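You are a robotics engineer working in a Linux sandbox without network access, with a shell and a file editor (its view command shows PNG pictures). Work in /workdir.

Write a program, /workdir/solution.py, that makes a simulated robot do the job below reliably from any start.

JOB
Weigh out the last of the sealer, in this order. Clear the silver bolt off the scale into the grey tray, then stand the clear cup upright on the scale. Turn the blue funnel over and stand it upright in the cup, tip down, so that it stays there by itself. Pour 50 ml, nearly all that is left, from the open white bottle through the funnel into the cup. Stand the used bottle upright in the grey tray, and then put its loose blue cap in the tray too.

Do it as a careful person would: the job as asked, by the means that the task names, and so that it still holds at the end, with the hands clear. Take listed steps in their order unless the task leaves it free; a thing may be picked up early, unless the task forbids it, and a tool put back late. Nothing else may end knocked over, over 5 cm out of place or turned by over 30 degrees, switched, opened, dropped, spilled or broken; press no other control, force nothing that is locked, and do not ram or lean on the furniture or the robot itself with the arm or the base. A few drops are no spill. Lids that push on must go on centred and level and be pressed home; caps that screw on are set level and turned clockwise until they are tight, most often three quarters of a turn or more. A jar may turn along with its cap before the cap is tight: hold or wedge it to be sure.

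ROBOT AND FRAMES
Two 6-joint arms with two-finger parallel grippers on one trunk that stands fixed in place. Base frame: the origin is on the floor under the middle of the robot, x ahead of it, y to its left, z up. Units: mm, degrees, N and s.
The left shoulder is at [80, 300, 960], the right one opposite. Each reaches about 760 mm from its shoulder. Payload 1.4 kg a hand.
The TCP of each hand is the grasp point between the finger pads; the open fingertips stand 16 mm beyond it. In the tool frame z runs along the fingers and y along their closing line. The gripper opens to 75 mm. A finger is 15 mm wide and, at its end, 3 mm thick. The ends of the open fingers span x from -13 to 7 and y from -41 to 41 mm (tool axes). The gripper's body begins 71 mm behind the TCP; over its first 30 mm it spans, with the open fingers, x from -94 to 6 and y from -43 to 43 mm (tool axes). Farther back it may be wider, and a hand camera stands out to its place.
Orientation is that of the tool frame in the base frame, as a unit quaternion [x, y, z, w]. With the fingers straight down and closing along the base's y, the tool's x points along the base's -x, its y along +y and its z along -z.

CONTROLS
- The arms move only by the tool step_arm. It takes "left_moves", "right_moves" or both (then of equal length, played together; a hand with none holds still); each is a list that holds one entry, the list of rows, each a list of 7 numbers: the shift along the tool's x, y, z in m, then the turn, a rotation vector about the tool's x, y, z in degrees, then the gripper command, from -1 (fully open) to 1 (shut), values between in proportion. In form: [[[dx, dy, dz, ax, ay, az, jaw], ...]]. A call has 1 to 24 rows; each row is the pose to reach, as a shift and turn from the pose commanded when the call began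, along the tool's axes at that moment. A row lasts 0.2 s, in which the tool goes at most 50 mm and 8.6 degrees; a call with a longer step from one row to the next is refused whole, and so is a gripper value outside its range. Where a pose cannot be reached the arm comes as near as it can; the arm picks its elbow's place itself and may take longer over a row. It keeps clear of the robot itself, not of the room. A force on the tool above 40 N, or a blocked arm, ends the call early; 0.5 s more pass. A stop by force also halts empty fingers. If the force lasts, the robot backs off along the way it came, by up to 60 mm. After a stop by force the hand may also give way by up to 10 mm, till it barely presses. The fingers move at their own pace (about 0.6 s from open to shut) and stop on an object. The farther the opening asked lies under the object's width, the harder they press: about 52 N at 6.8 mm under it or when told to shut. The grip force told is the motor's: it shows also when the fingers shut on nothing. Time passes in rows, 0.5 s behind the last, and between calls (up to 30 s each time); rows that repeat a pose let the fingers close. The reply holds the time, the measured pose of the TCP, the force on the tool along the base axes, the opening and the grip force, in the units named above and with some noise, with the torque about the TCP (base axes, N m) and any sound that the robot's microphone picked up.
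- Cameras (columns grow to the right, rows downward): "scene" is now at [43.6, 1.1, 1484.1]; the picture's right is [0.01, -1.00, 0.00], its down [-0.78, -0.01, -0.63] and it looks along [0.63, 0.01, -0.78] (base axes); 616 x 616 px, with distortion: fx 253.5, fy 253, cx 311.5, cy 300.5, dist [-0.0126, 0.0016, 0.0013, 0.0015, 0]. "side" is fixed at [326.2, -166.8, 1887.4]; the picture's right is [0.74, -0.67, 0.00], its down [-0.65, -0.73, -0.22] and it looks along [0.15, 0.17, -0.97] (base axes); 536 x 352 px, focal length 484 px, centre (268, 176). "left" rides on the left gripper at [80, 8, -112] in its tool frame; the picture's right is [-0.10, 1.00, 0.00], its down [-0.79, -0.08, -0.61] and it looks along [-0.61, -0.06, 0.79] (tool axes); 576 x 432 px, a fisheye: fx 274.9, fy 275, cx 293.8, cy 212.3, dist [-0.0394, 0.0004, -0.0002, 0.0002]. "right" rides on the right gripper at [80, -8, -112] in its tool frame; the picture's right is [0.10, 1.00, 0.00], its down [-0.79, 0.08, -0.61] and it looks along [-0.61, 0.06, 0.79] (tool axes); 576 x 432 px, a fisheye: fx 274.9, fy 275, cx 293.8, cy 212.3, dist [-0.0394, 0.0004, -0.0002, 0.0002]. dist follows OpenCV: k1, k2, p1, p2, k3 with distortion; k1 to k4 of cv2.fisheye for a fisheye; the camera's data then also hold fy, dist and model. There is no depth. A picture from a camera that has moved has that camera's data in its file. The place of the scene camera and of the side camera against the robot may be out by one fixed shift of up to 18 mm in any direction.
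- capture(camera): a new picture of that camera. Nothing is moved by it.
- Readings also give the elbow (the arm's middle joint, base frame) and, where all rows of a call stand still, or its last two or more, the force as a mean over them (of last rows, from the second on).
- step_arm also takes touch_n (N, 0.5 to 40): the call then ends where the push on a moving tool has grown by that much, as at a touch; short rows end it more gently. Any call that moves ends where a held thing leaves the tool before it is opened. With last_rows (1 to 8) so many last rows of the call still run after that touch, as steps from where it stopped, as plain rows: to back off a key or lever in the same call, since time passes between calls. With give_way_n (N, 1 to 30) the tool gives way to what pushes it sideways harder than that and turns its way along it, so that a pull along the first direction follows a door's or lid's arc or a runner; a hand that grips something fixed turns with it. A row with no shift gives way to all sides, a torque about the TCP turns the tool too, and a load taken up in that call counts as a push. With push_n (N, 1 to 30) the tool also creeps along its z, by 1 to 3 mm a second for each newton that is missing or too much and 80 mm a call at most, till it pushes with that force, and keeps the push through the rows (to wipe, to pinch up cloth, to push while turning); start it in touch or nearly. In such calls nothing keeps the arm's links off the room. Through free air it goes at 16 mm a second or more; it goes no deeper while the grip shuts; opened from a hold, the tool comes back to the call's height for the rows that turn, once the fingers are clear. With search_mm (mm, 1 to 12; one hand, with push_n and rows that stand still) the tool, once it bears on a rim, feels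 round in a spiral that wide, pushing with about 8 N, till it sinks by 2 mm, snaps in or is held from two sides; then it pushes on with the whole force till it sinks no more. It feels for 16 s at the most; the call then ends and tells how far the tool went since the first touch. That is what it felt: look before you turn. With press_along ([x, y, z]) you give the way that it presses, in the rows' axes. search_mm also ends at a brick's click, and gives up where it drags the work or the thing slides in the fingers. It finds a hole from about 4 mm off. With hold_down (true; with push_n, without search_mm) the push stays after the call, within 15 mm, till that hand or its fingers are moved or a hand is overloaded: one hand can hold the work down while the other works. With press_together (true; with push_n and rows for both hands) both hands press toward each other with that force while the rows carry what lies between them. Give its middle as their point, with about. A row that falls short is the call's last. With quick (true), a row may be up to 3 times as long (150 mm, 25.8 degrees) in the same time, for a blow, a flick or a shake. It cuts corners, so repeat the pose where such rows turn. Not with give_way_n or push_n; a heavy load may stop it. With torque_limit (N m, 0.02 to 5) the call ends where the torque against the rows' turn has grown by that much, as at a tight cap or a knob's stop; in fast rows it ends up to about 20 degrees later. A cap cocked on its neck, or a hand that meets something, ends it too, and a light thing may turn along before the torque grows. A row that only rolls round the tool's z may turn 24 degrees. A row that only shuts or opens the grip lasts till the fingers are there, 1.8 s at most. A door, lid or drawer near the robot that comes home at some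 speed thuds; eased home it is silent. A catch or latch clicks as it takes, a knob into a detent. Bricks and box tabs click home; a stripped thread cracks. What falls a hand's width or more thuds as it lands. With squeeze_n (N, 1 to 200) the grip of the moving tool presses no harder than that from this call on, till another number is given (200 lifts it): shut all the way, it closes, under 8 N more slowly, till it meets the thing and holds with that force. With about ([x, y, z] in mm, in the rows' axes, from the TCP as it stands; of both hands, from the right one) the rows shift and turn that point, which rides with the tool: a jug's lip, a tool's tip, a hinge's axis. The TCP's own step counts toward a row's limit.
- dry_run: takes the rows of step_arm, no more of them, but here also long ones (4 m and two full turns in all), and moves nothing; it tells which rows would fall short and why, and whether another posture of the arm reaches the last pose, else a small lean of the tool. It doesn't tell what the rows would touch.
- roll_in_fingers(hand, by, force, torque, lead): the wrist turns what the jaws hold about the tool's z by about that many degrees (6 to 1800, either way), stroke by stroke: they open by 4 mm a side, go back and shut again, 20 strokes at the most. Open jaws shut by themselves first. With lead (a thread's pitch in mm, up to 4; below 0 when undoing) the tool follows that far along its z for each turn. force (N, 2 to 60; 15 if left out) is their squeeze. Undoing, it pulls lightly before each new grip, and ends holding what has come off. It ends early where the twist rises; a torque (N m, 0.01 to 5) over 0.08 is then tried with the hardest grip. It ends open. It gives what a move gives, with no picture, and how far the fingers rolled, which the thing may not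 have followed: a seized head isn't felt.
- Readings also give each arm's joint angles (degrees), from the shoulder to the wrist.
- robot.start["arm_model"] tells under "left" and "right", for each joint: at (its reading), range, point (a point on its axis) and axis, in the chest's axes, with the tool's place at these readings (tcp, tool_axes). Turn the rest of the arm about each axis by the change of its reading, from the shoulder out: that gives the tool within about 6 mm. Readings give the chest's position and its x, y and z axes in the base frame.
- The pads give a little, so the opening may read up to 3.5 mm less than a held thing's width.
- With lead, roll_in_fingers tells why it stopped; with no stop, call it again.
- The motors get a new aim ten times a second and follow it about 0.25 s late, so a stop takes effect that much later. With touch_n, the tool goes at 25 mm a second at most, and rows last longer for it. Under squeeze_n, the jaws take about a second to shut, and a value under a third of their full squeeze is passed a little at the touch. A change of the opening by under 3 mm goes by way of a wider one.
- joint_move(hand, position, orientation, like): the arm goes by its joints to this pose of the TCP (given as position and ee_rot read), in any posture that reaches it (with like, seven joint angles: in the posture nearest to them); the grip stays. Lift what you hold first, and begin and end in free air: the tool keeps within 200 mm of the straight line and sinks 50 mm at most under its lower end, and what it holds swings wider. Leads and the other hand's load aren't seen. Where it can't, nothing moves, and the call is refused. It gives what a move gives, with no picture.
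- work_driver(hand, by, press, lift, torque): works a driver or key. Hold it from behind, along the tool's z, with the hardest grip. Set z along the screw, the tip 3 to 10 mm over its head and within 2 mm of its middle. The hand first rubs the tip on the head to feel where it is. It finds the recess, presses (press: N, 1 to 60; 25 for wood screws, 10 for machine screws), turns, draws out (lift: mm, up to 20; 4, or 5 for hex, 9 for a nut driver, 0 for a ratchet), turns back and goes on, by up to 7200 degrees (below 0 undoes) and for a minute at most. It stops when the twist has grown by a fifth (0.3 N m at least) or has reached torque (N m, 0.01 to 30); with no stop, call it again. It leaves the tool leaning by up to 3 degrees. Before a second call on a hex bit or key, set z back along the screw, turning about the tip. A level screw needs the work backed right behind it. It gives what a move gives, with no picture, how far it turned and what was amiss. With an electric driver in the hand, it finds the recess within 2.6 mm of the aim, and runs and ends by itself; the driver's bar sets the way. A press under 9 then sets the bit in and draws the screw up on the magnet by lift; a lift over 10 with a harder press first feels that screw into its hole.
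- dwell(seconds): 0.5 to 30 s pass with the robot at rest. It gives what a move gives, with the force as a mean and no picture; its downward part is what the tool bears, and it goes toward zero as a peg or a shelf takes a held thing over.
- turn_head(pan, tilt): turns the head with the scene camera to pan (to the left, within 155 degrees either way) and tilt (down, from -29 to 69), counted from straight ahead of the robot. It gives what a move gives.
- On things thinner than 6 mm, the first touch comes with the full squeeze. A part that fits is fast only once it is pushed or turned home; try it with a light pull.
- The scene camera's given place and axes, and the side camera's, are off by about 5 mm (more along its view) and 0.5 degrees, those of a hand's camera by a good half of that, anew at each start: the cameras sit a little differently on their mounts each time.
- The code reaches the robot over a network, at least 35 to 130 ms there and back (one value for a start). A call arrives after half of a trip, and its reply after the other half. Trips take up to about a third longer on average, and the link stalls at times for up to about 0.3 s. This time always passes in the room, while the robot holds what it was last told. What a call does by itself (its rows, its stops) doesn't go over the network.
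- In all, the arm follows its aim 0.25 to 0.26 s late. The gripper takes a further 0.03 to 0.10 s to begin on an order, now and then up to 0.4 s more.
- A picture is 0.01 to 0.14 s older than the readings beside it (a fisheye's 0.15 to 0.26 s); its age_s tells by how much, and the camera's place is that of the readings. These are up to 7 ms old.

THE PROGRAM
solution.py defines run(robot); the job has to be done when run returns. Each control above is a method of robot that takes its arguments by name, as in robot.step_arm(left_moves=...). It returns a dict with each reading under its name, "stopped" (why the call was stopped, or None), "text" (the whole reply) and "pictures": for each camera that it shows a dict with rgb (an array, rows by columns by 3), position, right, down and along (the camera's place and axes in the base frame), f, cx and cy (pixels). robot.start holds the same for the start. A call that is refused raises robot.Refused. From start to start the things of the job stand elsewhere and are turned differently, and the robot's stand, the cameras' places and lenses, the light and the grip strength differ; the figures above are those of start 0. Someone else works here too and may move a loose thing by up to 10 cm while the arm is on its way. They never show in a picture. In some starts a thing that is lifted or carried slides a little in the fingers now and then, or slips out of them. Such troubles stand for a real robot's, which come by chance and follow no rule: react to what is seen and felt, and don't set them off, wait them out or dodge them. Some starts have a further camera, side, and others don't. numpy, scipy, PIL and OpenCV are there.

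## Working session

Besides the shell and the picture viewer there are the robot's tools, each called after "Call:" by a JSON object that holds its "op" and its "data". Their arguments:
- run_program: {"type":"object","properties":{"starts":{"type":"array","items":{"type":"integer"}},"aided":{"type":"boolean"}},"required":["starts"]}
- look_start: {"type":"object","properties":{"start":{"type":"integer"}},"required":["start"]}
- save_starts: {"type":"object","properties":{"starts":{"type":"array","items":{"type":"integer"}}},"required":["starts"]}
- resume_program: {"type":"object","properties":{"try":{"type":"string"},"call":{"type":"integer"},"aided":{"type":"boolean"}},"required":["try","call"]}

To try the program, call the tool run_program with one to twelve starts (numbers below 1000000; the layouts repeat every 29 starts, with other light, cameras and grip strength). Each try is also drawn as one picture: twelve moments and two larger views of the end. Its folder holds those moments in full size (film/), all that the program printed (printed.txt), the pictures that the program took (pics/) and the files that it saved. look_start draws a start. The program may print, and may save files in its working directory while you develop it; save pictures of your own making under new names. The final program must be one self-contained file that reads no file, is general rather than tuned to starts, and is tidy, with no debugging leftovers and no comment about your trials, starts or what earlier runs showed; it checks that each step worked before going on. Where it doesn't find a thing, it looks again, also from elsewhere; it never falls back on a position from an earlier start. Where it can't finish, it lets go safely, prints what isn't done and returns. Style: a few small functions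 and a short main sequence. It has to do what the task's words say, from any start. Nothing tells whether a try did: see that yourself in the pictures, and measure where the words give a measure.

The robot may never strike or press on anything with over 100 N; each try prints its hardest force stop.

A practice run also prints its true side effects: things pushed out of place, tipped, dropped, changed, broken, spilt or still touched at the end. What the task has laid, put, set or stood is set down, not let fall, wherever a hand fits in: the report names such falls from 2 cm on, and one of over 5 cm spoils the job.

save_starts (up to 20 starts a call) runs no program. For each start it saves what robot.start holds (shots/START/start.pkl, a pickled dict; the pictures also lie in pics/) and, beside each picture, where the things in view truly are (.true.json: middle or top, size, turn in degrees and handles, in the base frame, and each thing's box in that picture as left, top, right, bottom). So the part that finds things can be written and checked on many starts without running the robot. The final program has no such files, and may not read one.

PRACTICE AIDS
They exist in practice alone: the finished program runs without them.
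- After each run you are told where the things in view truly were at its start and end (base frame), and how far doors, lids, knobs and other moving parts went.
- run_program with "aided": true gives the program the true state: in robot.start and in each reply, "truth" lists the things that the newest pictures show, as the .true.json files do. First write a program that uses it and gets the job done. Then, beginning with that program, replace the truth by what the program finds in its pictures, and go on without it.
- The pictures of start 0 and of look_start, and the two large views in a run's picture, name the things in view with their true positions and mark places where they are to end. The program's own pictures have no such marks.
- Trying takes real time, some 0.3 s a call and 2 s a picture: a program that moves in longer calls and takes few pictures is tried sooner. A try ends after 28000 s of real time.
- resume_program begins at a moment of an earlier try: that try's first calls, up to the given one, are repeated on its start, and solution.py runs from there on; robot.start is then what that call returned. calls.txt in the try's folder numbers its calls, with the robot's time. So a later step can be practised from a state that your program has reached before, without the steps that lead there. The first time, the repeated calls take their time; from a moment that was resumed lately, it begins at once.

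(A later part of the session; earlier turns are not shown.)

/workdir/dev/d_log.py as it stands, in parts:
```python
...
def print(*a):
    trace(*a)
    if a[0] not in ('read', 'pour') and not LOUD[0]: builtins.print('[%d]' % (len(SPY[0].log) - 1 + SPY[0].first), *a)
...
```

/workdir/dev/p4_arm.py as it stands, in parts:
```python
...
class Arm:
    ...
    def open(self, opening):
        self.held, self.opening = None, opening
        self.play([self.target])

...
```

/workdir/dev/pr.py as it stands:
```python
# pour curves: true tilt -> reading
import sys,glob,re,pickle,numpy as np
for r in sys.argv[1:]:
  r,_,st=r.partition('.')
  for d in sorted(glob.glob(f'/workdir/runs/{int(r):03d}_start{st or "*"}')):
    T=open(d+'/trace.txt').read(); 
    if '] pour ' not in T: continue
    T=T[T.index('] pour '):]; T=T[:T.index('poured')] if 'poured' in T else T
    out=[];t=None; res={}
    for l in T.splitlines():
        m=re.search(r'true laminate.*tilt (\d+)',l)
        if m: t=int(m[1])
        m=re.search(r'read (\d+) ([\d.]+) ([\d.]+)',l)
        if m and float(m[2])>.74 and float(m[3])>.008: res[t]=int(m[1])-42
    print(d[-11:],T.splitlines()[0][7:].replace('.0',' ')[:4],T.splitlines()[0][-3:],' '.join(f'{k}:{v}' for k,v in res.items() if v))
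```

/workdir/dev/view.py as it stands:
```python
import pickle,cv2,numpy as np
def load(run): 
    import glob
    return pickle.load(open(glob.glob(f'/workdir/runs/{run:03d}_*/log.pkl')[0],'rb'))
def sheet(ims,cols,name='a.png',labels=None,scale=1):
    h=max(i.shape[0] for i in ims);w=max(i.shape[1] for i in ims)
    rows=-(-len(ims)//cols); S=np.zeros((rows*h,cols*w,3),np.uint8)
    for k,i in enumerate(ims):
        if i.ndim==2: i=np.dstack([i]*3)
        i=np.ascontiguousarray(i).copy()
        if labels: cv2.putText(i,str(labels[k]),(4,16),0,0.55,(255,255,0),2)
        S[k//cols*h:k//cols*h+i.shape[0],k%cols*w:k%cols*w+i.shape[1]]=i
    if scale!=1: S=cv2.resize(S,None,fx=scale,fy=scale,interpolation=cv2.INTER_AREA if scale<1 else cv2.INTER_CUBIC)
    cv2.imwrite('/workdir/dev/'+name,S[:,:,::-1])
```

```bash
cd /workdir/dev; cat ev.py pv.py; python3 ev.py 15 | cut -c1-420
```

```text
# events of aided runs: movements of things that are not gripped, grips and releases
import sys,glob,pickle,re,numpy as np
S={'kitchen scale':'scale','scrap tray':'tray','funnel':'funnel','laminate sealer bottle':'bottle','lid':'cap','mixing cup':'cup','bolt':'bolt'}
r,_,st=sys.argv[1].partition('.')
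for d in sorted(glob.glob(f'/workdir/runs/{int(r):03d}_start{st or "*"}')):
    L=pickle.load(open(d+'/log.pkl','rb')); first=pickle.load(open(d+'/fits.pkl','rb'))[0]; cur={}; out=[]; shut={'left':None,'right':None}
    steps={int(a):b for a,b in re.findall(r'\[(\d+)\] == (\w+)',open(d+'/trace.txt').read())}
    for i,(n,k,rep) in enumerate(L,first):
        was=dict(shut)
        for s in shut:
            if s+'_moves' in k:
                if k[s+'_moves'][0][-1][6]<1: shut[s]=None
                elif not shut[s]: shut[s]=min(cur,key=lambda x:np.linalg.norm(cur[x][:3]-rep[s+'_position'])+200*(x in('scale','tray'))); out.append('%s+%s(%.0f)'%(s[0],shut[s],rep[s+'_finger_gap']))
        for t in rep.get('truth') or []:
            if t['name'] not in S: continue
            x=S[t['name']]; p=np.r_[t['centre'],t['tilt']]
            if x in cur and abs(p-cur[x]).max()<=1.5: continue
            if x in cur and not(x in was.values() and x in shut.values()): out.append('[%d]%s%s%s'%(i,x,'v' if x in was.values() else '',str((p-cur[x])[:3].astype(int).tolist()).replace(' ',''))+(' t%d>%d'%(cur[x][3],p[3]) if abs(p-cur[x])[3]>1 else ''))
            cur[x]=p
        if i in steps: out.append('|'+steps[i].upper())
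    print(d[-8:],' '.join(out),'END funnel',cur['funnel'][3],'cup',cur['cup'][:2]-cur['scale'][:2],'\n')
# python3 pv.py 11.4:25 11.7:51 ...  raw pictures from logs
import sys,glob,pickle,cv2
from view import sheet
C={}
def get(a):
    run,n=a.split(':'); r,_,st=run.partition('.')
    d=glob.glob(f'/workdir/runs/{int(r):03d}_start{st or "*"}')[0]
    if n[-1]=='o': return cv2.resize(cv2.imread(f'{d}/ov_{int(n[:-1]):03d}.jpg')[:,:,::-1],None,fx=2/3,fy=2/3,interpolation=cv2.INTER_AREA)
    if run not in C: C[run]=pickle.load(open(d+'/log.pkl','rb')),pickle.load(open(d+'/fits.pkl','rb'))[0]
    L,first=C[run]; return cv2.imdecode(list(L[int(n)-first][2]['pictures'].values())[0]['rgb'],1)
A=sys.argv[1:]; sheet([get(a) for a in A],min(3,len(A)),labels=A,scale=.85 if len(A)>2 else 1.2)
start116 |CLEAR_BOLT r+bolt(8) [33]boltv[-1,-1,-6] t15>0 |STAND_CUP l+cup(62) |STAND_FUNNEL l+funnel(16) r+funnel(8) |SEAT_FUNNEL |POUR r+bottle(63) |STOW_BOTTLE |STOW_CAP r+cap(32) [321]cap[-1,2,0] [331]capv[-1,1,-1] t3>0 END funnel 179.0 cup [ -6. -17.] 

start117 |CLEAR_BOLT r+bolt(57) [36]boltv[-4,-5,-1] t16>0 [36]tray[-2,-5,0] |STAND_CUP l+cup(62) |STAND_FUNNEL l+funnel(17) [91]funnel[0,2,1] r+funnel(8) |SEAT_FUNNEL [125]cup[2,2,0] [127]funnel[1,2,-1] t178>180 |POUR r+bottle(64) |STOW_BOTTLE |STOW_CAP r+cap(32) END funnel 180.0 cup [11. -8.] 

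start121 |CLEAR_BOLT r+bolt(8) [35]boltv[4,2,0] t2>0 [35]tray[4,2,0] [36]bolt[-3,0,0] |STAND_CUP l+cup(61) [53]cup[2,0,1] [66]cupv[3,-1,-8] t5>0 |STAND_FUNNEL l+funnel(16) [87]funnel[0,-2,1] r+funnel(6) |SEAT_FUNNEL |POUR r+bottle(65) |STOW_BOTTLE |STOW_CAP r+cap(33) END funnel 179.0 cup [ 10. -11.] 

start122 |CLEAR_BOLT r+bolt(8) [39]boltv[0,0,-3] t8>0 |STAND_CUP l+cup(62) |STAND_FUNNEL l+funnel(16) r+funnel(7) |SEAT_FUNNEL |POUR r+bottle(64) |STOW_BOTTLE [302]bottlev[2,0,0] |STOW_CAP r+cap(32) END funnel 179.0 cup [11. -9.] 

start123 |CLEAR_BOLT [10]funnel[72,-7,0] l+bolt(8) [24]bolt[0,0,0] t0>2 [33]boltv[1,1,-2] t2>0 r+bolt(8) [54]bolt[2,3,0] [64]boltv[1,-6,-4] t8>45 [65]bolt[-3,0,-1] t45>60 |STAND_CUP l+cup(61) |STAND_FUNNEL l+funnel(17) r+funnel(7) |SEAT_FUNNEL |POUR r+bottle(64) [176]bottle[-1,2,0] |STOW_BOTTLE [339]bottlev[2,2,-1] t2>0 |STOW_CAP r+cap(32) END funnel 180.0 cup [ -1. -16.] 

start124 |CLEAR_BOLT r+bolt(8) [21]bolt[0,0,0] t0>3 [30]boltv[0,-1,0] t3>0 |STAND_CUP l+cup(62) |STAND_FUNNEL l+funnel(17) [80]funnel[0,-2,1] r+funnel(6) |SEAT_FUNNEL |POUR r+bottle(65) |STOW_BOTTLE |STOW_CAP r+cap(32) END funnel 179.0 cup [ 11. -10.] 

start125 |CLEAR_BOLT l+bolt(8) r+bolt(6) [59]bolt[-26,12,1] [66]boltv[-1,0,-1] t2>0 [67]bolt[-7,-6,0] |CLEAR_BOLT r+bolt(0) [95]bolt[9,-25,0] |CLEAR_BOLT [129]bolt[-32,0,99] t0>11 [137]bolt[39,3,-102] t11>119 |CLEAR_BOLT r+bolt(6) [160]bolt[-14,25,1] [168]bolt[-8,-5,-1] |CLEAR_BOLT r+bolt(56) [203]boltv[-1,-2,-2] t112>119 [203]tray[1,-4,0] |STAND_CUP l+cup(61) |STAND_FUNNEL l+funnel(16) r+funnel(6) |SEAT_FUNNEL |POUR

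start127 |CLEAR_BOLT r+bolt(8) [22]bolt[1,0,0] t0>4 [34]boltv[0,1,0] t4>0 |STAND_CUP l+cup(62) |STAND_FUNNEL l+funnel(16) r+funnel(7) |SEAT_FUNNEL |POUR r+bottle(64) |STOW_BOTTLE |STOW_CAP r+cap(33) END funnel 179.0 cup [14. -5.] 

start129 |CLEAR_BOLT r+bolt(57) [35]boltv[-2,-2,-1] t15>0 [36]bolt[-2,-1,0] |STAND_CUP l+cup(61) |STAND_FUNNEL l+funnel(16) [85]funnel[0,-2,1] r+funnel(8) |SEAT_FUNNEL [122]cup[2,1,0] [122]funnelv[-1,4,-1] t178>176 [123]funnel[4,0,1] t176>179 |POUR r+bottle(63) |STOW_BOTTLE |STOW_CAP r+cap(33) END funnel 179.0 cup [  1. -16.] 

start131 |CLEAR_BOLT r+bolt(8) [24]bolt[0,0,0] t0>3 [34]boltv[2,-1,0] t4>0 [34]tray[2,-1,0] |STAND_CUP l+cup(62) |STAND_FUNNEL l+funnel(16) r+funnel(8) |SEAT_FUNNEL |POUR r+bottle(65) |STOW_BOTTLE |STOW_CAP r+cap(33) [345]bottle[2,-1,0] [346]capv[1,1,-1] t5>0 END funnel 179.0 cup [16. -5.] 

start132 |CLEAR_BOLT l+bolt(8) [24]bolt[-1,-2,0] r+bolt(8) [54]bolt[1,0,0] t1>4 [64]boltv[0,-1,-3] t9>0 |STAND_CUP l+cup(61) |STAND_FUNNEL l+funnel(16) r+funnel(6) |SEAT_FUNNEL |POUR r+bottle(63) [170]bottle[-1,2,0] |STOW_BOTTLE |STOW_CAP r+cap(32) [383]bolt[0,-2,0] [383]bottle[2,0,0] END funnel 179.0 cup [ -3. -17.] 

start135 |CLEAR_BOLT l+bolt(8) [33]boltv[0,0,-2] t2>0 r+bolt(8) [54]bolt[0,1,0] t0>2 [64]boltv[3,1,-3] t7>0 [65]bolt[-2,-1,0] |STAND_CUP l+cup(62) |STAND_FUNNEL l+funnel(16) r+funnel(8) |SEAT_FUNNEL |POUR r+bottle(64) |STOW_BOTTLE |STOW_CAP r+cap(33) [359]cap[-2,3,0] [369]bolt[-1,2,0] [369]tray[-1,2,0] [369]bottle[0,2,0] [369]capv[0,3,0] END funnel 179.0 cup [  8. -10.] 
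```

```bash
cd /workdir/dev; python3 pv.py 15.125:53 15.125:62 15.125:154 15.125:163 15.125:128 15.125:196 && echo ok; grep -h -B1 -A0 "settle () " ../runs/015_start*/trace.txt | grep settle | awk -F'[][]' '$2<62' | head -40
```

```text
ok
[23] settle () 5 [1.7 1.1 1.8] [ 0.4 -0.6 -0. ]
[52] settle () 3 [-0.8 -0.5 -0.6] [ 0.1  0.  -0. ]
[23] settle () 5 [1.4 1.4 2.4] [ 0.2 -0.7 -0. ]
[57] settle () 5 [-1.5  0.6 -1. ] [0.1 0.4 0. ]
[23] settle () 5 [ 0.3 -0.3  1. ] [-0.1 -0.   0.1]
[52] settle () 1 [-0.5  0.4 -1.3] [ 0.   0.2 -0.1]
[23] settle () 5 [1.  0.9 1.5] [ 0.1 -0.2  0.1]
[57] settle () 2 [ 0.9 -0.3  0.9] [ 0.1 -0.2  0.2]
[23] settle () 5 [-1.3 -0.8  0.7] [-0.1  0.3 -0.2]
[53] settle () 5 [0.1 0.9 1.6] [-0. -0. -0.]
[20] settle () 2 [-0.1  0.2  1.4] [ 0.1 -0.   0.1]
[49] settle () 3 [ 0.2 -0.4  1.1] [-0.2 -0.2 -0.1]
[26] settle () 5 [ 1.5 -2.   1.7] [-0.3 -0.6 -0.1]
[58] settle () 5 [1.8 2.1 3.1] [ 0.5 -0.8  0.3]
[21] settle () 3 [-0.2  0.7  1. ] [0.1 0.  0.1]
[53] settle () 3 [-0.8 -0.6 -0.2] [-0.1  0.2 -0.3]
[23] settle () 5 [0.  1.5 3.2] [-0.1  0.1  0.1]
[54] settle () 3 [ 0.2 -0.1  0.9] [-0.1 -0.1 -0. ]
[23] settle () 5 [2.4 0.1 4.4] [ 0.5 -0.8 -0.2]
[53] settle () 3 [-0.3  0.  -0. ] [ 0.1  0.1 -0.1]
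[23] settle () 5 [-0.5 -0.6  2. ] [ 0.1  0.2 -0.2]
[53] settle () 3 [ 0.7 -0.2  0.7] [ 0.   0.1 -0.1]
[23] settle () 5 [ 0.3 -0.8  1.8] [-0.2 -0.1 -0.1]
[53] settle () 5 [0.4 1.3 1.5] [ 0.3 -0.2  0. ]
```

View /workdir/dev/a.png

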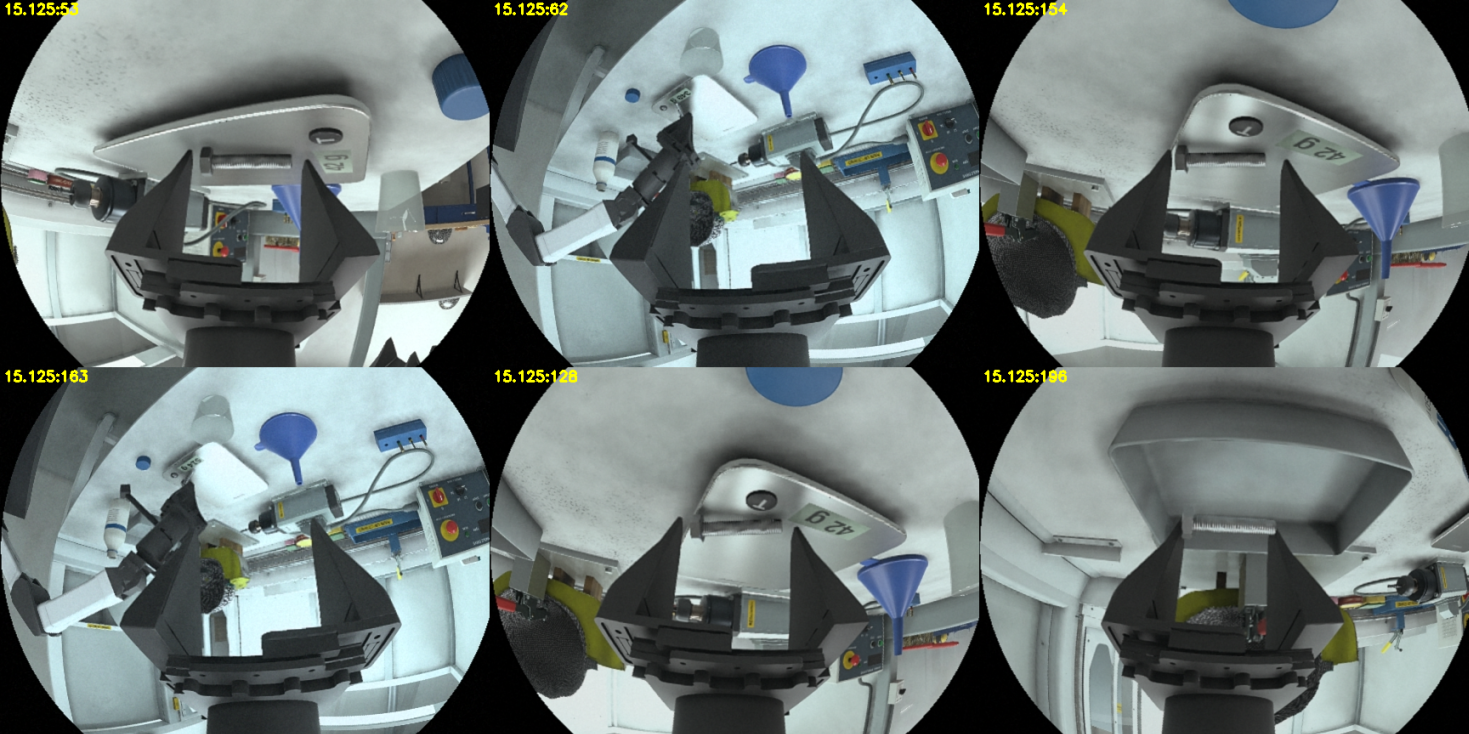

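```bash
cd /workdir/dev; for r in 11 12 14; do python3 ev.py $r | sed -E 's/\|STAND_CUP.*//' | grep . | cut -c1-330; done
```

```text
1_start0 |CLEAR_BOLT r+bolt(18) 
1_start1 |CLEAR_BOLT r+bolt(57) [34]boltv[0,-2,0] [34]tray[0,-2,0] 
_start18 |CLEAR_BOLT l+bolt(8) [34]boltv[1,0,-4] t2>0 r+bolt(56) [57]bolt[-2,1,0] 
1_start2 |CLEAR_BOLT l+bolt(57) [38]boltv[2,-1,-8] [48]bolt[49,27,0] r+bolt(8) [77]boltv[0,0,0] t2>0 
_start26 |CLEAR_BOLT [22]bolt[-3,-55,0] |CLEAR_BOLT |CLEAR_BOLT |CLEAR_BOLT |CLEAR_BOLT END funnel 0.0 cup [-160.  130.] 
1_start4 |CLEAR_BOLT |CLEAR_BOLT |CLEAR_BOLT |CLEAR_BOLT |CLEAR_BOLT END funnel 0.0 cup [-160.  130.] 
1_start7 |CLEAR_BOLT l+bolt(8) [25]bolt[0,0,0] t0>4 [35]boltv[1,0,-1] t3>0 |CLEAR_BOLT |CLEAR_BOLT |CLEAR_BOLT |CLEAR_BOLT END funnel 0.0 cup [-160.  130.] 
1_start9 |CLEAR_BOLT |CLEAR_BOLT |CLEAR_BOLT |CLEAR_BOLT l+bolt(8) [96]bolt[-1,2,0] |CLEAR_BOLT l+bolt(8) [139]bolt[-3,3,0] [149]boltv[-1,0,-2] r+bolt(57) [172]bolt[-2,0,0] [184]bolt[-4,-1,0] [184]tray[-3,-1,0] 
_start10 |CLEAR_BOLT |CLEAR_BOLT |CLEAR_BOLT r+bolt(8) [93]boltv[1,0,0] t2>0 [94]bolt[-4,-1,0] [94]tray[-4,-1,0] 
_start12 |CLEAR_BOLT r+bolt(8) [20]bolt[0,-1,0] t0>5 [32]boltv[0,-1,0] t6>0 
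_start15 |CLEAR_BOLT [13]bolt[65,7,0] r+bolt(8) [40]boltv[1,0,0] t2>0 
_start21 |CLEAR_BOLT l+bolt(57) [24]bolt[0,-2,0] r+bolt(8) |CLEAR_BOLT r+bolt(8) [96]tray[-2,0,0] 
_start26 |CLEAR_BOLT r+bolt(8) [21]bolt[0,0,0] t0>4 [31]boltv[0,0,0] t4>0 
2_start3 |CLEAR_BOLT r+bolt(8) [29]boltv[0,0,0] t2>0 
2_start4 |CLEAR_BOLT |CLEAR_BOLT |CLEAR_BOLT |CLEAR_BOLT |CLEAR_BOLT END funnel 0.0 cup [-160.  130.] 
_start47 |CLEAR_BOLT [13]bolt[-75,-20,0] |CLEAR_BOLT r+bolt(57) [46]bolt[0,-2,0] 
2_start5 |CLEAR_BOLT r+bolt(8) [35]boltv[0,0,0] t2>0 
2_start6 |CLEAR_BOLT r+bolt(8) 
_start60 |CLEAR_BOLT |CLEAR_BOLT |CLEAR_BOLT |CLEAR_BOLT l+bolt(56) [103]boltv[0,0,0] t2>0 r+bolt(8) [137]boltv[1,-1,0] t2>0 [138]bolt[-3,0,0] 
2_start7 |CLEAR_BOLT l+bolt(8) r+bolt(8) [75]bolt[0,1,0] t1>4 [89]boltv[1,1,0] t4>0 
_start10 |CLEAR_BOLT r+bolt(8) [24]bolt[-1,-2,0] [35]tray[5,2,0] [36]boltv[2,1,-7] t15>0 [37]bolt[-2,-1,0] 
_start12 |CLEAR_BOLT r+bolt(9) [21]bolt[2,3,0] |CLEAR_BOLT r+bolt(9) [50]bolt[0,1,0] t120>118 |CLEAR_BOLT r+bolt(8) [92]boltv[0,0,-1] t118>120 
_start14 |CLEAR_BOLT r+bolt(8) [24]bolt[0,0,0] t0>2 [35]boltv[1,-2,0] t2>0 [35]tray[2,-2,0] [36]bolt[-2,-1,0] [36]tray[-2,-1,0] 
_start17 |CLEAR_BOLT r+bolt(8) [34]boltv[0,0,0] t2>0 
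_start18 |CLEAR_BOLT l+bolt(8) [22]bolt[-5,-1,2] r+bolt(18) [48]bolt[4,7,0] [57]boltv[-5,-5,-5] t7>60 
4_start2 |CLEAR_BOLT [13]bolt[63,-81,0] r+bolt(0) |CLEAR_BOLT r+bolt(18) 
_start20 |CLEAR_BOLT r+bolt(8) 
_start24 |CLEAR_BOLT r+bolt(8) 
_start26 |CLEAR_BOLT l+bolt(8) r+bolt(8) [51]bolt[1,1,0] t1>4 [60]boltv[-1,1,-7] t17>0 
4_start3 |CLEAR_BOLT r+bolt(8) [20]bolt[0,1,0] t0>2 [32]boltv[-1,-1,0] t2>0 
4_start4 |CLEAR_BOLT r+bolt(8) [24]bolt[0,0,0] t0>6 [34]boltv[0,0,0] t5>0 
_start60 |CLEAR_BOLT r+bolt(18) 
```

```bash
cd /workdir/dev; awk -F'[][]' '$2>=48 && $2<=72' ../runs/015_start121/trace.txt | cut -c1-200; awk -F'[][]' '$2>=20 && $2<=38' ../runs/015_start117/trace.txt | cut -c1-200; python3 pr.py 15 | cut -c1-330
```

```text
[48] look l err [-3.4  7.6  8. ] [ 2.5 -3.9 -1.9] gap 74.9 sca 0.57/0.7 (0 0 0); tra 0.68/0.7 (-5 -2 1); fun 0.82/0.5 (2 0 1); bot 0.65/1.0 (-0 1 0); cap 0.85/1.0 (0 0 0); cup 0.79/1.0 (1 1 0)
[49] moved [-1.1  1.4 -1.7] [0.3 0.5 0.2]
[51] look l err [-3.6  6.7  8.2] [ 2.6 -3.9 -1.9] gap 74.9 sca 0.63/0.4 (0 0 0); tra 0.78/0.7 (-5 -2 1); fun 0.84/0.4 (2 0 1); bot 0.71/1.0 (-0 1 0); cap 0.84/1.0 (-0 0 0); cup 0.57/0.8 (0 0 0)
[52] moved [-0.5  0.4 -1.3] [ 0.   0.2 -0.1]
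[52] settle () 1 [-0.5  0.4 -1.3] [ 0.   0.2 -0.1]
[53]       true mixing cup [412. 180. 836.] tilt 0 yaw -90.0
[55]       true mixing cup [410. 180. 866.] tilt 0 yaw -90.0
[55] moved [-0.2  0.5  0.4] [-0.1 -0.2  0. ]
[56]       true mixing cup [575.  41. 917.] tilt 5 yaw -100.0
[56] moved [-1.9 -0.9 -0.6] [-0.   0.3 -0.4]
[58] look l err [-5.7  7.4  8.6] [ 2.2 -4.4 -2.3] gap 59.7 sca 0.73/0.5 (0 0 0); tra 0.83/1.0 (-5 -5 1); cup 0.14/0.5 (-3 1 -5) t0/5; bol 0.18/0.7 (-0 -9 -2)
[59]       true mixing cup [575.  40. 919.] tilt 5 yaw -99.0
[59] moved [-1.8  0.1 -0.6] [-0.1  0.1  0. ]
[60]       true mixing cup [576.  40. 871.] tilt 5 yaw -99.0
[60] moved [-1.5 -0.6  1.9] [-0.2 -0.3  0.1]
[61]       true mixing cup [575.  40. 863.] tilt 4 yaw -99.0
[63]       true mixing cup [577.  39. 871.] tilt 5 yaw -99.0
[64] settle (2,) 5 [ 1.7 -0.1  3.2] [-0.1 -0.6  0. ]
[65]       true mixing cup [577.  40. 861.] tilt 5 yaw -99.0
[65] moved [1.1 1.3 3.3] [ 0.  -0.5  0.1]
[66]       true mixing cup [580.  39. 853.] tilt 0 yaw -100.0
[67] moved [ 0.2  1.4 -3.4] [0.3 0.1 0.1]
[68] moved [ 1.1  1.8 -2.5] [0.3 0.2 0.2]
[71] locate cup 2 9 0.80 [ 1.8 -0.4  0. ] False
[71] look l err [-5.8  6.4  8.1] [ 2.2 -4.3 -2.4] gap 71.8 sca 0.73/0.5 (0 0 0); tra 0.80/1.0 (-5 -5 1); fun 0.68/0.1 (2 -2 1); bot 0.61/0.2 (-2 -1 0); cap 0.54/0.3 (-1 -2 0); cup 0.80/1.0 (2 -1 0); b
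[72] moved [-1.   0.4 -0. ] [ 0.4 -0.2  0.1]
[23] settle () 5 [1.4 1.4 2.4] [ 0.2 -0.7 -0. ]
[26]       true bolt [520.  43. 848.] tilt 2 yaw -82.0
[26] moved [-1.6 -4.6 -4.8] [-0.4  1.2 -0.2]
[27]       true bolt [ 563. -196.  869.] tilt 16 yaw -102.0
[27] moved [ 0.   0.7 -1.6] [ 0.1 -0.   0.1]
[29] look r err [-8.1 12.8  2.7] [-0.9 -1.5 -1.1] gap 56.9 sca 0.85/0.3 (0 0 0); tra 0.76/0.9 (1 2 1); bol 0.28/0.7 (1 4 2)
[30]       true bolt [ 560. -201.  866.] tilt 17 yaw -102.0
[30] moved [ 0.4 -0.4 -3.5] [-0.1  0.3 -0.1]
[31]       true bolt [ 560. -202.  821.] tilt 16 yaw -102.0
[31] moved [ 0.2 -1.5  1.7] [-0.1 -0.6 -0.1]
[32]       true bolt [ 557. -202.  815.] tilt 17 yaw -102.0
[33]       true bolt [ 561. -201.  818.] tilt 16 yaw -102.0
[34] settle (2,) 4 [ 1.7 -0.7  0.1] [ 0.  -0.2 -0.1]
[35]       true bolt [ 562. -201.  814.] tilt 16 yaw -103.0
[35] moved [ 1.9 -0.5  4.5] [ 0.1 -0.6 -0.3]
[36]       true bolt [ 558. -206.  813.] tilt 0 yaw -102.0
[36]       true scrap tray [ 587. -180.  822.] tilt 0 yaw -94.0
[37] moved [-3.9 -2.  -3.9] [-0.2  0.9 -0. ]
[38] moved [-0.5 -0.  -3. ] [-0.3  0.4  0.1]
15_start116 70   811 96:8 99:31 101:38 103:46 105:48 106:49 70:50
15_start117 80   104 97:15 100:39 102:39 104:46 105:48 106:50 71:51
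15_start121 80   822 96:15 99:31 102:41 104:44 105:50 70:50
15_start122 80   897 96:10 99:32 102:43 103:45 105:48 106:49 69:49
15_start123 70   329 95:7 98:31 101:37 104:48 106:50 69:50
15_start124 70   832 96:10 99:31 102:41 104:47 105:50 70:50
15_start125 70   831 96:11 98:31 102:40 104:50 70:50
15_start127 70   674 96:8 99:33 102:42 103:47 105:48 106:50 70:50
15_start129 70   982 96:13 99:32 102:43 104:45 105:48 106:50 69:51
15_start131 70   289 96:6 99:31 102:40 103:48 106:50 70:50
15_start132 80   487 96:12 99:35 102:42 103:45 104:47 105:50 70:51
15_start135 100  242 99:31 102:40 103:46 105:48 106:49 70:50
```

```bash
cd /workdir/dev; python3 - <<'E'
import pickle
L=pickle.load(open('../runs/015_start121/log.pkl','rb'))
for i in (0,len(L)-1):
  for t in L[i][2].get('truth') or []:
    if t['name'] in('mixing cup','laminate sealer bottle','funnel'): print(i,t)
print(L[-1][2]['text'][:1500])
E
ls ../runs/015_start121 | grep -v -e ov_ -e state; cat /workdir/NOTES* 2>/dev/null | head
```

```text
0 {'name': 'mixing cup', 'centre': [410.0, 180.0, 835.0], 'size': [68.0, 66.0, 70.0], 'yaw': -90.0, 'tilt': 0, 'foot_top_z': [800.0, 870.0]}
0 {'name': 'funnel', 'centre': [550.0, 240.0, 862.0], 'size': [135.0, 115.0, 125.0], 'yaw': -90.0, 'tilt': 0, 'foot_top_z': [800.0, 925.0]}
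0 {'name': 'laminate sealer bottle', 'centre': [381.0, -127.0, 884.0], 'size': [66.0, 66.0, 168.0], 'yaw': 118.0, 'tilt': 0, 'foot_top_z': [800.0, 968.0]}
324 {'name': 'mixing cup', 'centre': [581.0, 39.0, 853.0], 'size': [68.0, 66.0, 70.0], 'yaw': -100.0, 'tilt': 0, 'foot_top_z': [818.0, 888.0]}
324 {'name': 'funnel', 'centre': [576.0, 53.0, 884.0], 'size': [135.0, 115.0, 125.0], 'yaw': 129.0, 'tilt': 180, 'foot_top_z': [822.0, 947.0]}
324 {'name': 'laminate sealer bottle', 'centre': [602.0, -270.0, 888.0], 'size': [66.0, 66.0, 168.0], 'yaw': 62.0, 'tilt': 0, 'foot_top_z': [804.0, 972.0]}
taken
calls.txt
film
film.png
fits.pkl
log.pkl
pics
printed.txt
solution.py
trace.txt
```

View /workdir/runs/015_start121/film.png

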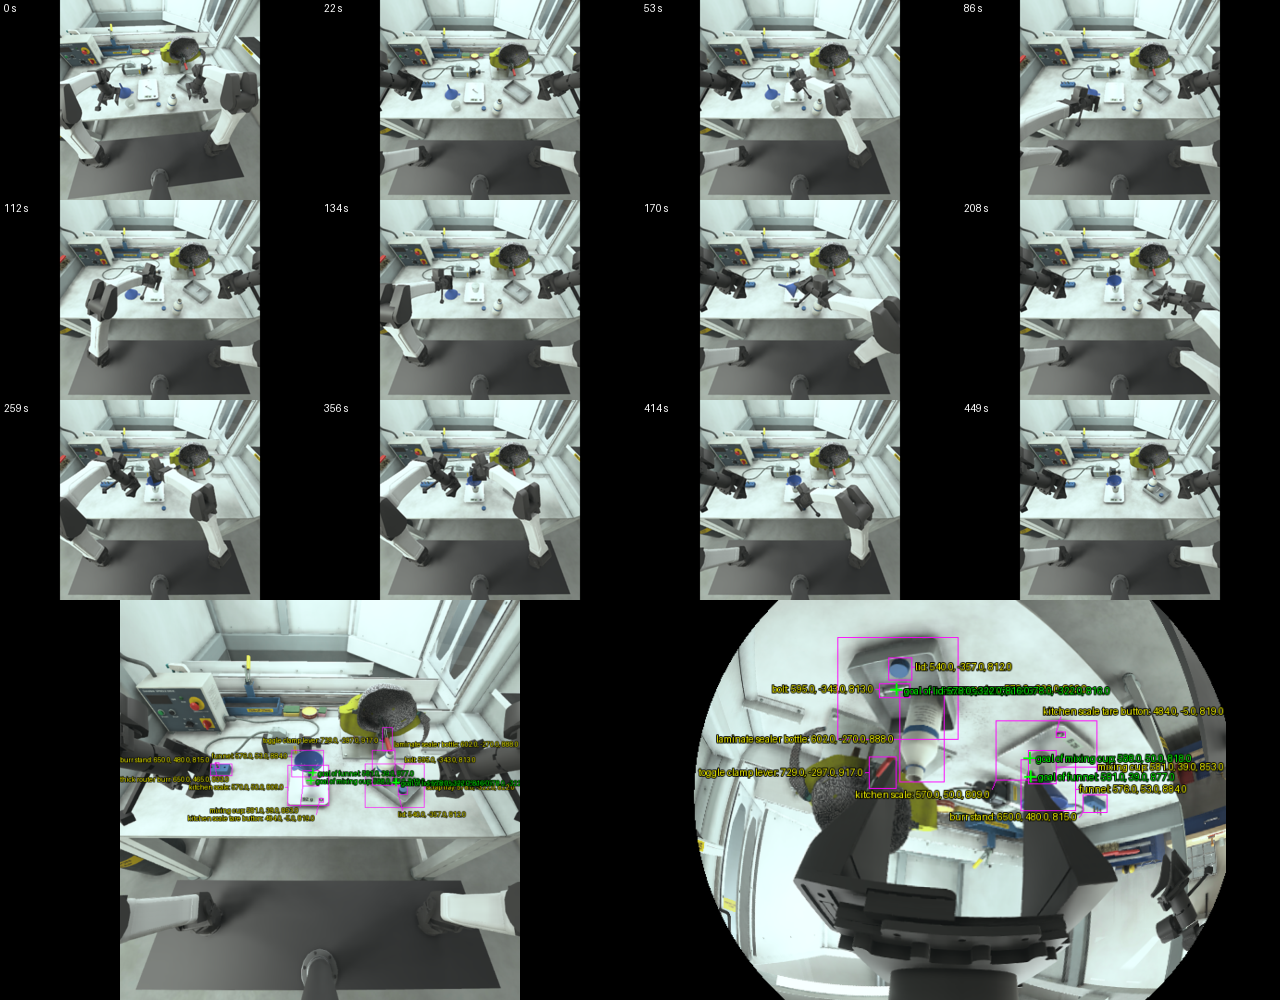

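```bash
cd /workdir/dev; for s in 121 124 129 116; do grep -n "look r" ../runs/015_start$s/trace.txt | awk -F'[][]' '$2>128 && $2<160' | cut -c1-90 | head -4; done; grep "look" ../runs/015_start121/trace.txt | tail -14 | cut -c1-60
```

```text
118:[131] look r err [-10.5   6.7   2.8] [-1.7 -1.6 -3. ] gap 74.9 sca 0.66/0.5; tra 0.63/
122:[134] look r err [-8.3  9.3  3.9] [-0.5 -0.8 -3.1] gap 74.9 sca 0.78/0.2 (0 0 0); fun 
124:[137] look r err [-7.6 11.1  4.8] [-0.6 -0.3 -3.4] gap 74.9 sca 0.67/0.3 (0 0 0); tra 
126:[140] look r err [-6.4 12.3  6.7] [ 0.  -0.6 -3.6] gap 74.9 sca 0.72/0.3 (0 0 0); fun 
118:[129] look r err [-20.8   1.4   2.7] [ 3.2  0.4 -1.3] gap 75.0 sca 0.62/0.6 (0 0 0); t
120:[132] look r err [-21.    0.2   3. ] [ 3.2  0.5 -1.4] gap 75.0 sca 0.66/0.6 (0 0 0); t
125:[141] look r err [-22.5   0.3   2.5] [ 3.2  0.6 -1.5] gap 64.7 sca 0.67/0.6 (0 0 0); t
129:[144] look r err [-20.7   0.3  -0.7] [ 3.5 -0.9 -2.3] gap 64.7 sca 0.89/0.8 (0 0 0); f
116:[131] look r err [-8.8 -0.4  1.8] [ 1.4  1.2 -4.2] gap 74.8 sca 0.68/0.6 (0 0 0); tra 
121:[135] look r err [-6.2 -4.  -2.8] [ 1.3  3.7 -2.4] gap 74.8 sca 0.64/0.3 (0 0 0); tra 
123:[138] look r err [-4.2 -4.3 -1.8] [ 1.3  3.8 -2.6] gap 74.8 sca 0.42/0.3 (0 0 0); tra 
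125:[141] look r err [-3.9 -5.4 -2.3] [ 1.1  4.  -2.7] gap 74.8 sca 0.55/0.3 (0 0 0); tra 
113:[129] look r err [-0.5 -2.1 -5.4] [0.3 0.5 0.3] gap 74.5 sca 0.64/0.4 (0 0 0); tra 0.6
115:[132] look r err [ 1.1 -3.4 -3.8] [0.4 0.5 0.4] gap 74.5 sca 0.51/0.9 (0 0 0); tra 0.3
117:[135] look r err [ 0.3 -3.  -3.8] [0.3 0.8 0.4] gap 74.5 sca 0.59/0.7 (0 0 0); tra 0.4
122:[142] look r err [-0.4 -2.6 -4.4] [0.5 1.  0.4] gap 63.2 sca 0.60/0.6 (0 0 0); tra 0.4
[262] look l err [-1.2 11.4  2.9] [ 1.9 -5.  -2.8] gap 74.9 
[265] look l err [-1.2 11.3  2.9] [ 1.9 -5.  -2.8] gap 74.9 
[268] look l err [-1.2 11.3  2.9] [ 1.9 -5.1 -2.8] gap 74.9 
[271] look l err [-1.2 11.3  2.9] [ 1.9 -5.1 -2.8] gap 74.9 
[276] look l err [-4.9 17.2  3.2] [ 3.5 -3.7 -2.7] gap 74.9 
[278] look r err [-7.9 15.3  7. ] [ 1.5 -2.1 -3.3] gap 65.0 
[281] look r err [-7.9 11.8 12.6] [ 1.8 -2.7 -3.1] gap 65.0 
[289] look r err [-4.8 11.4 10.3] [ 2.1 -3.  -2.6] gap 74.9 
[295] look r err [-3.3 18.2  2.6] [ 0.1 -3.2 -3.4] gap 60.0 
[298] look r err [-3.3 19.   2.9] [ 0.1 -3.2 -3.3] gap 60.0 
[301] look r err [-3.2 19.   2.6] [-0.  -3.2 -3.2] gap 60.0 
[309] look r err [-8.5  7.9 -0.9] [-2.1 -1.  -2.8] gap 32.7 
[312] look r err [-9.3  6.3 -0.3] [-2.1 -1.2 -3.1] gap 32.7 
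[321] look r err [-8.9  5.4 -0.7] [-2.1 -1.2 -2.9] gap 44.5 
```

```bash
cd /workdir/dev; python3 pv.py 15.121:137 15.124:129 15.129:138 15.116:132 15.121:271 15.121:51 && python3 -c "
import cv2; a=cv2.imread('a.png'); cv2.imwrite('a.png',cv2.resize(a[::-1,::-1],None,fx=1.25,fy=1.25,interpolation=cv2.INTER_CUBIC)); print('ok')"
```

```text
ok
```

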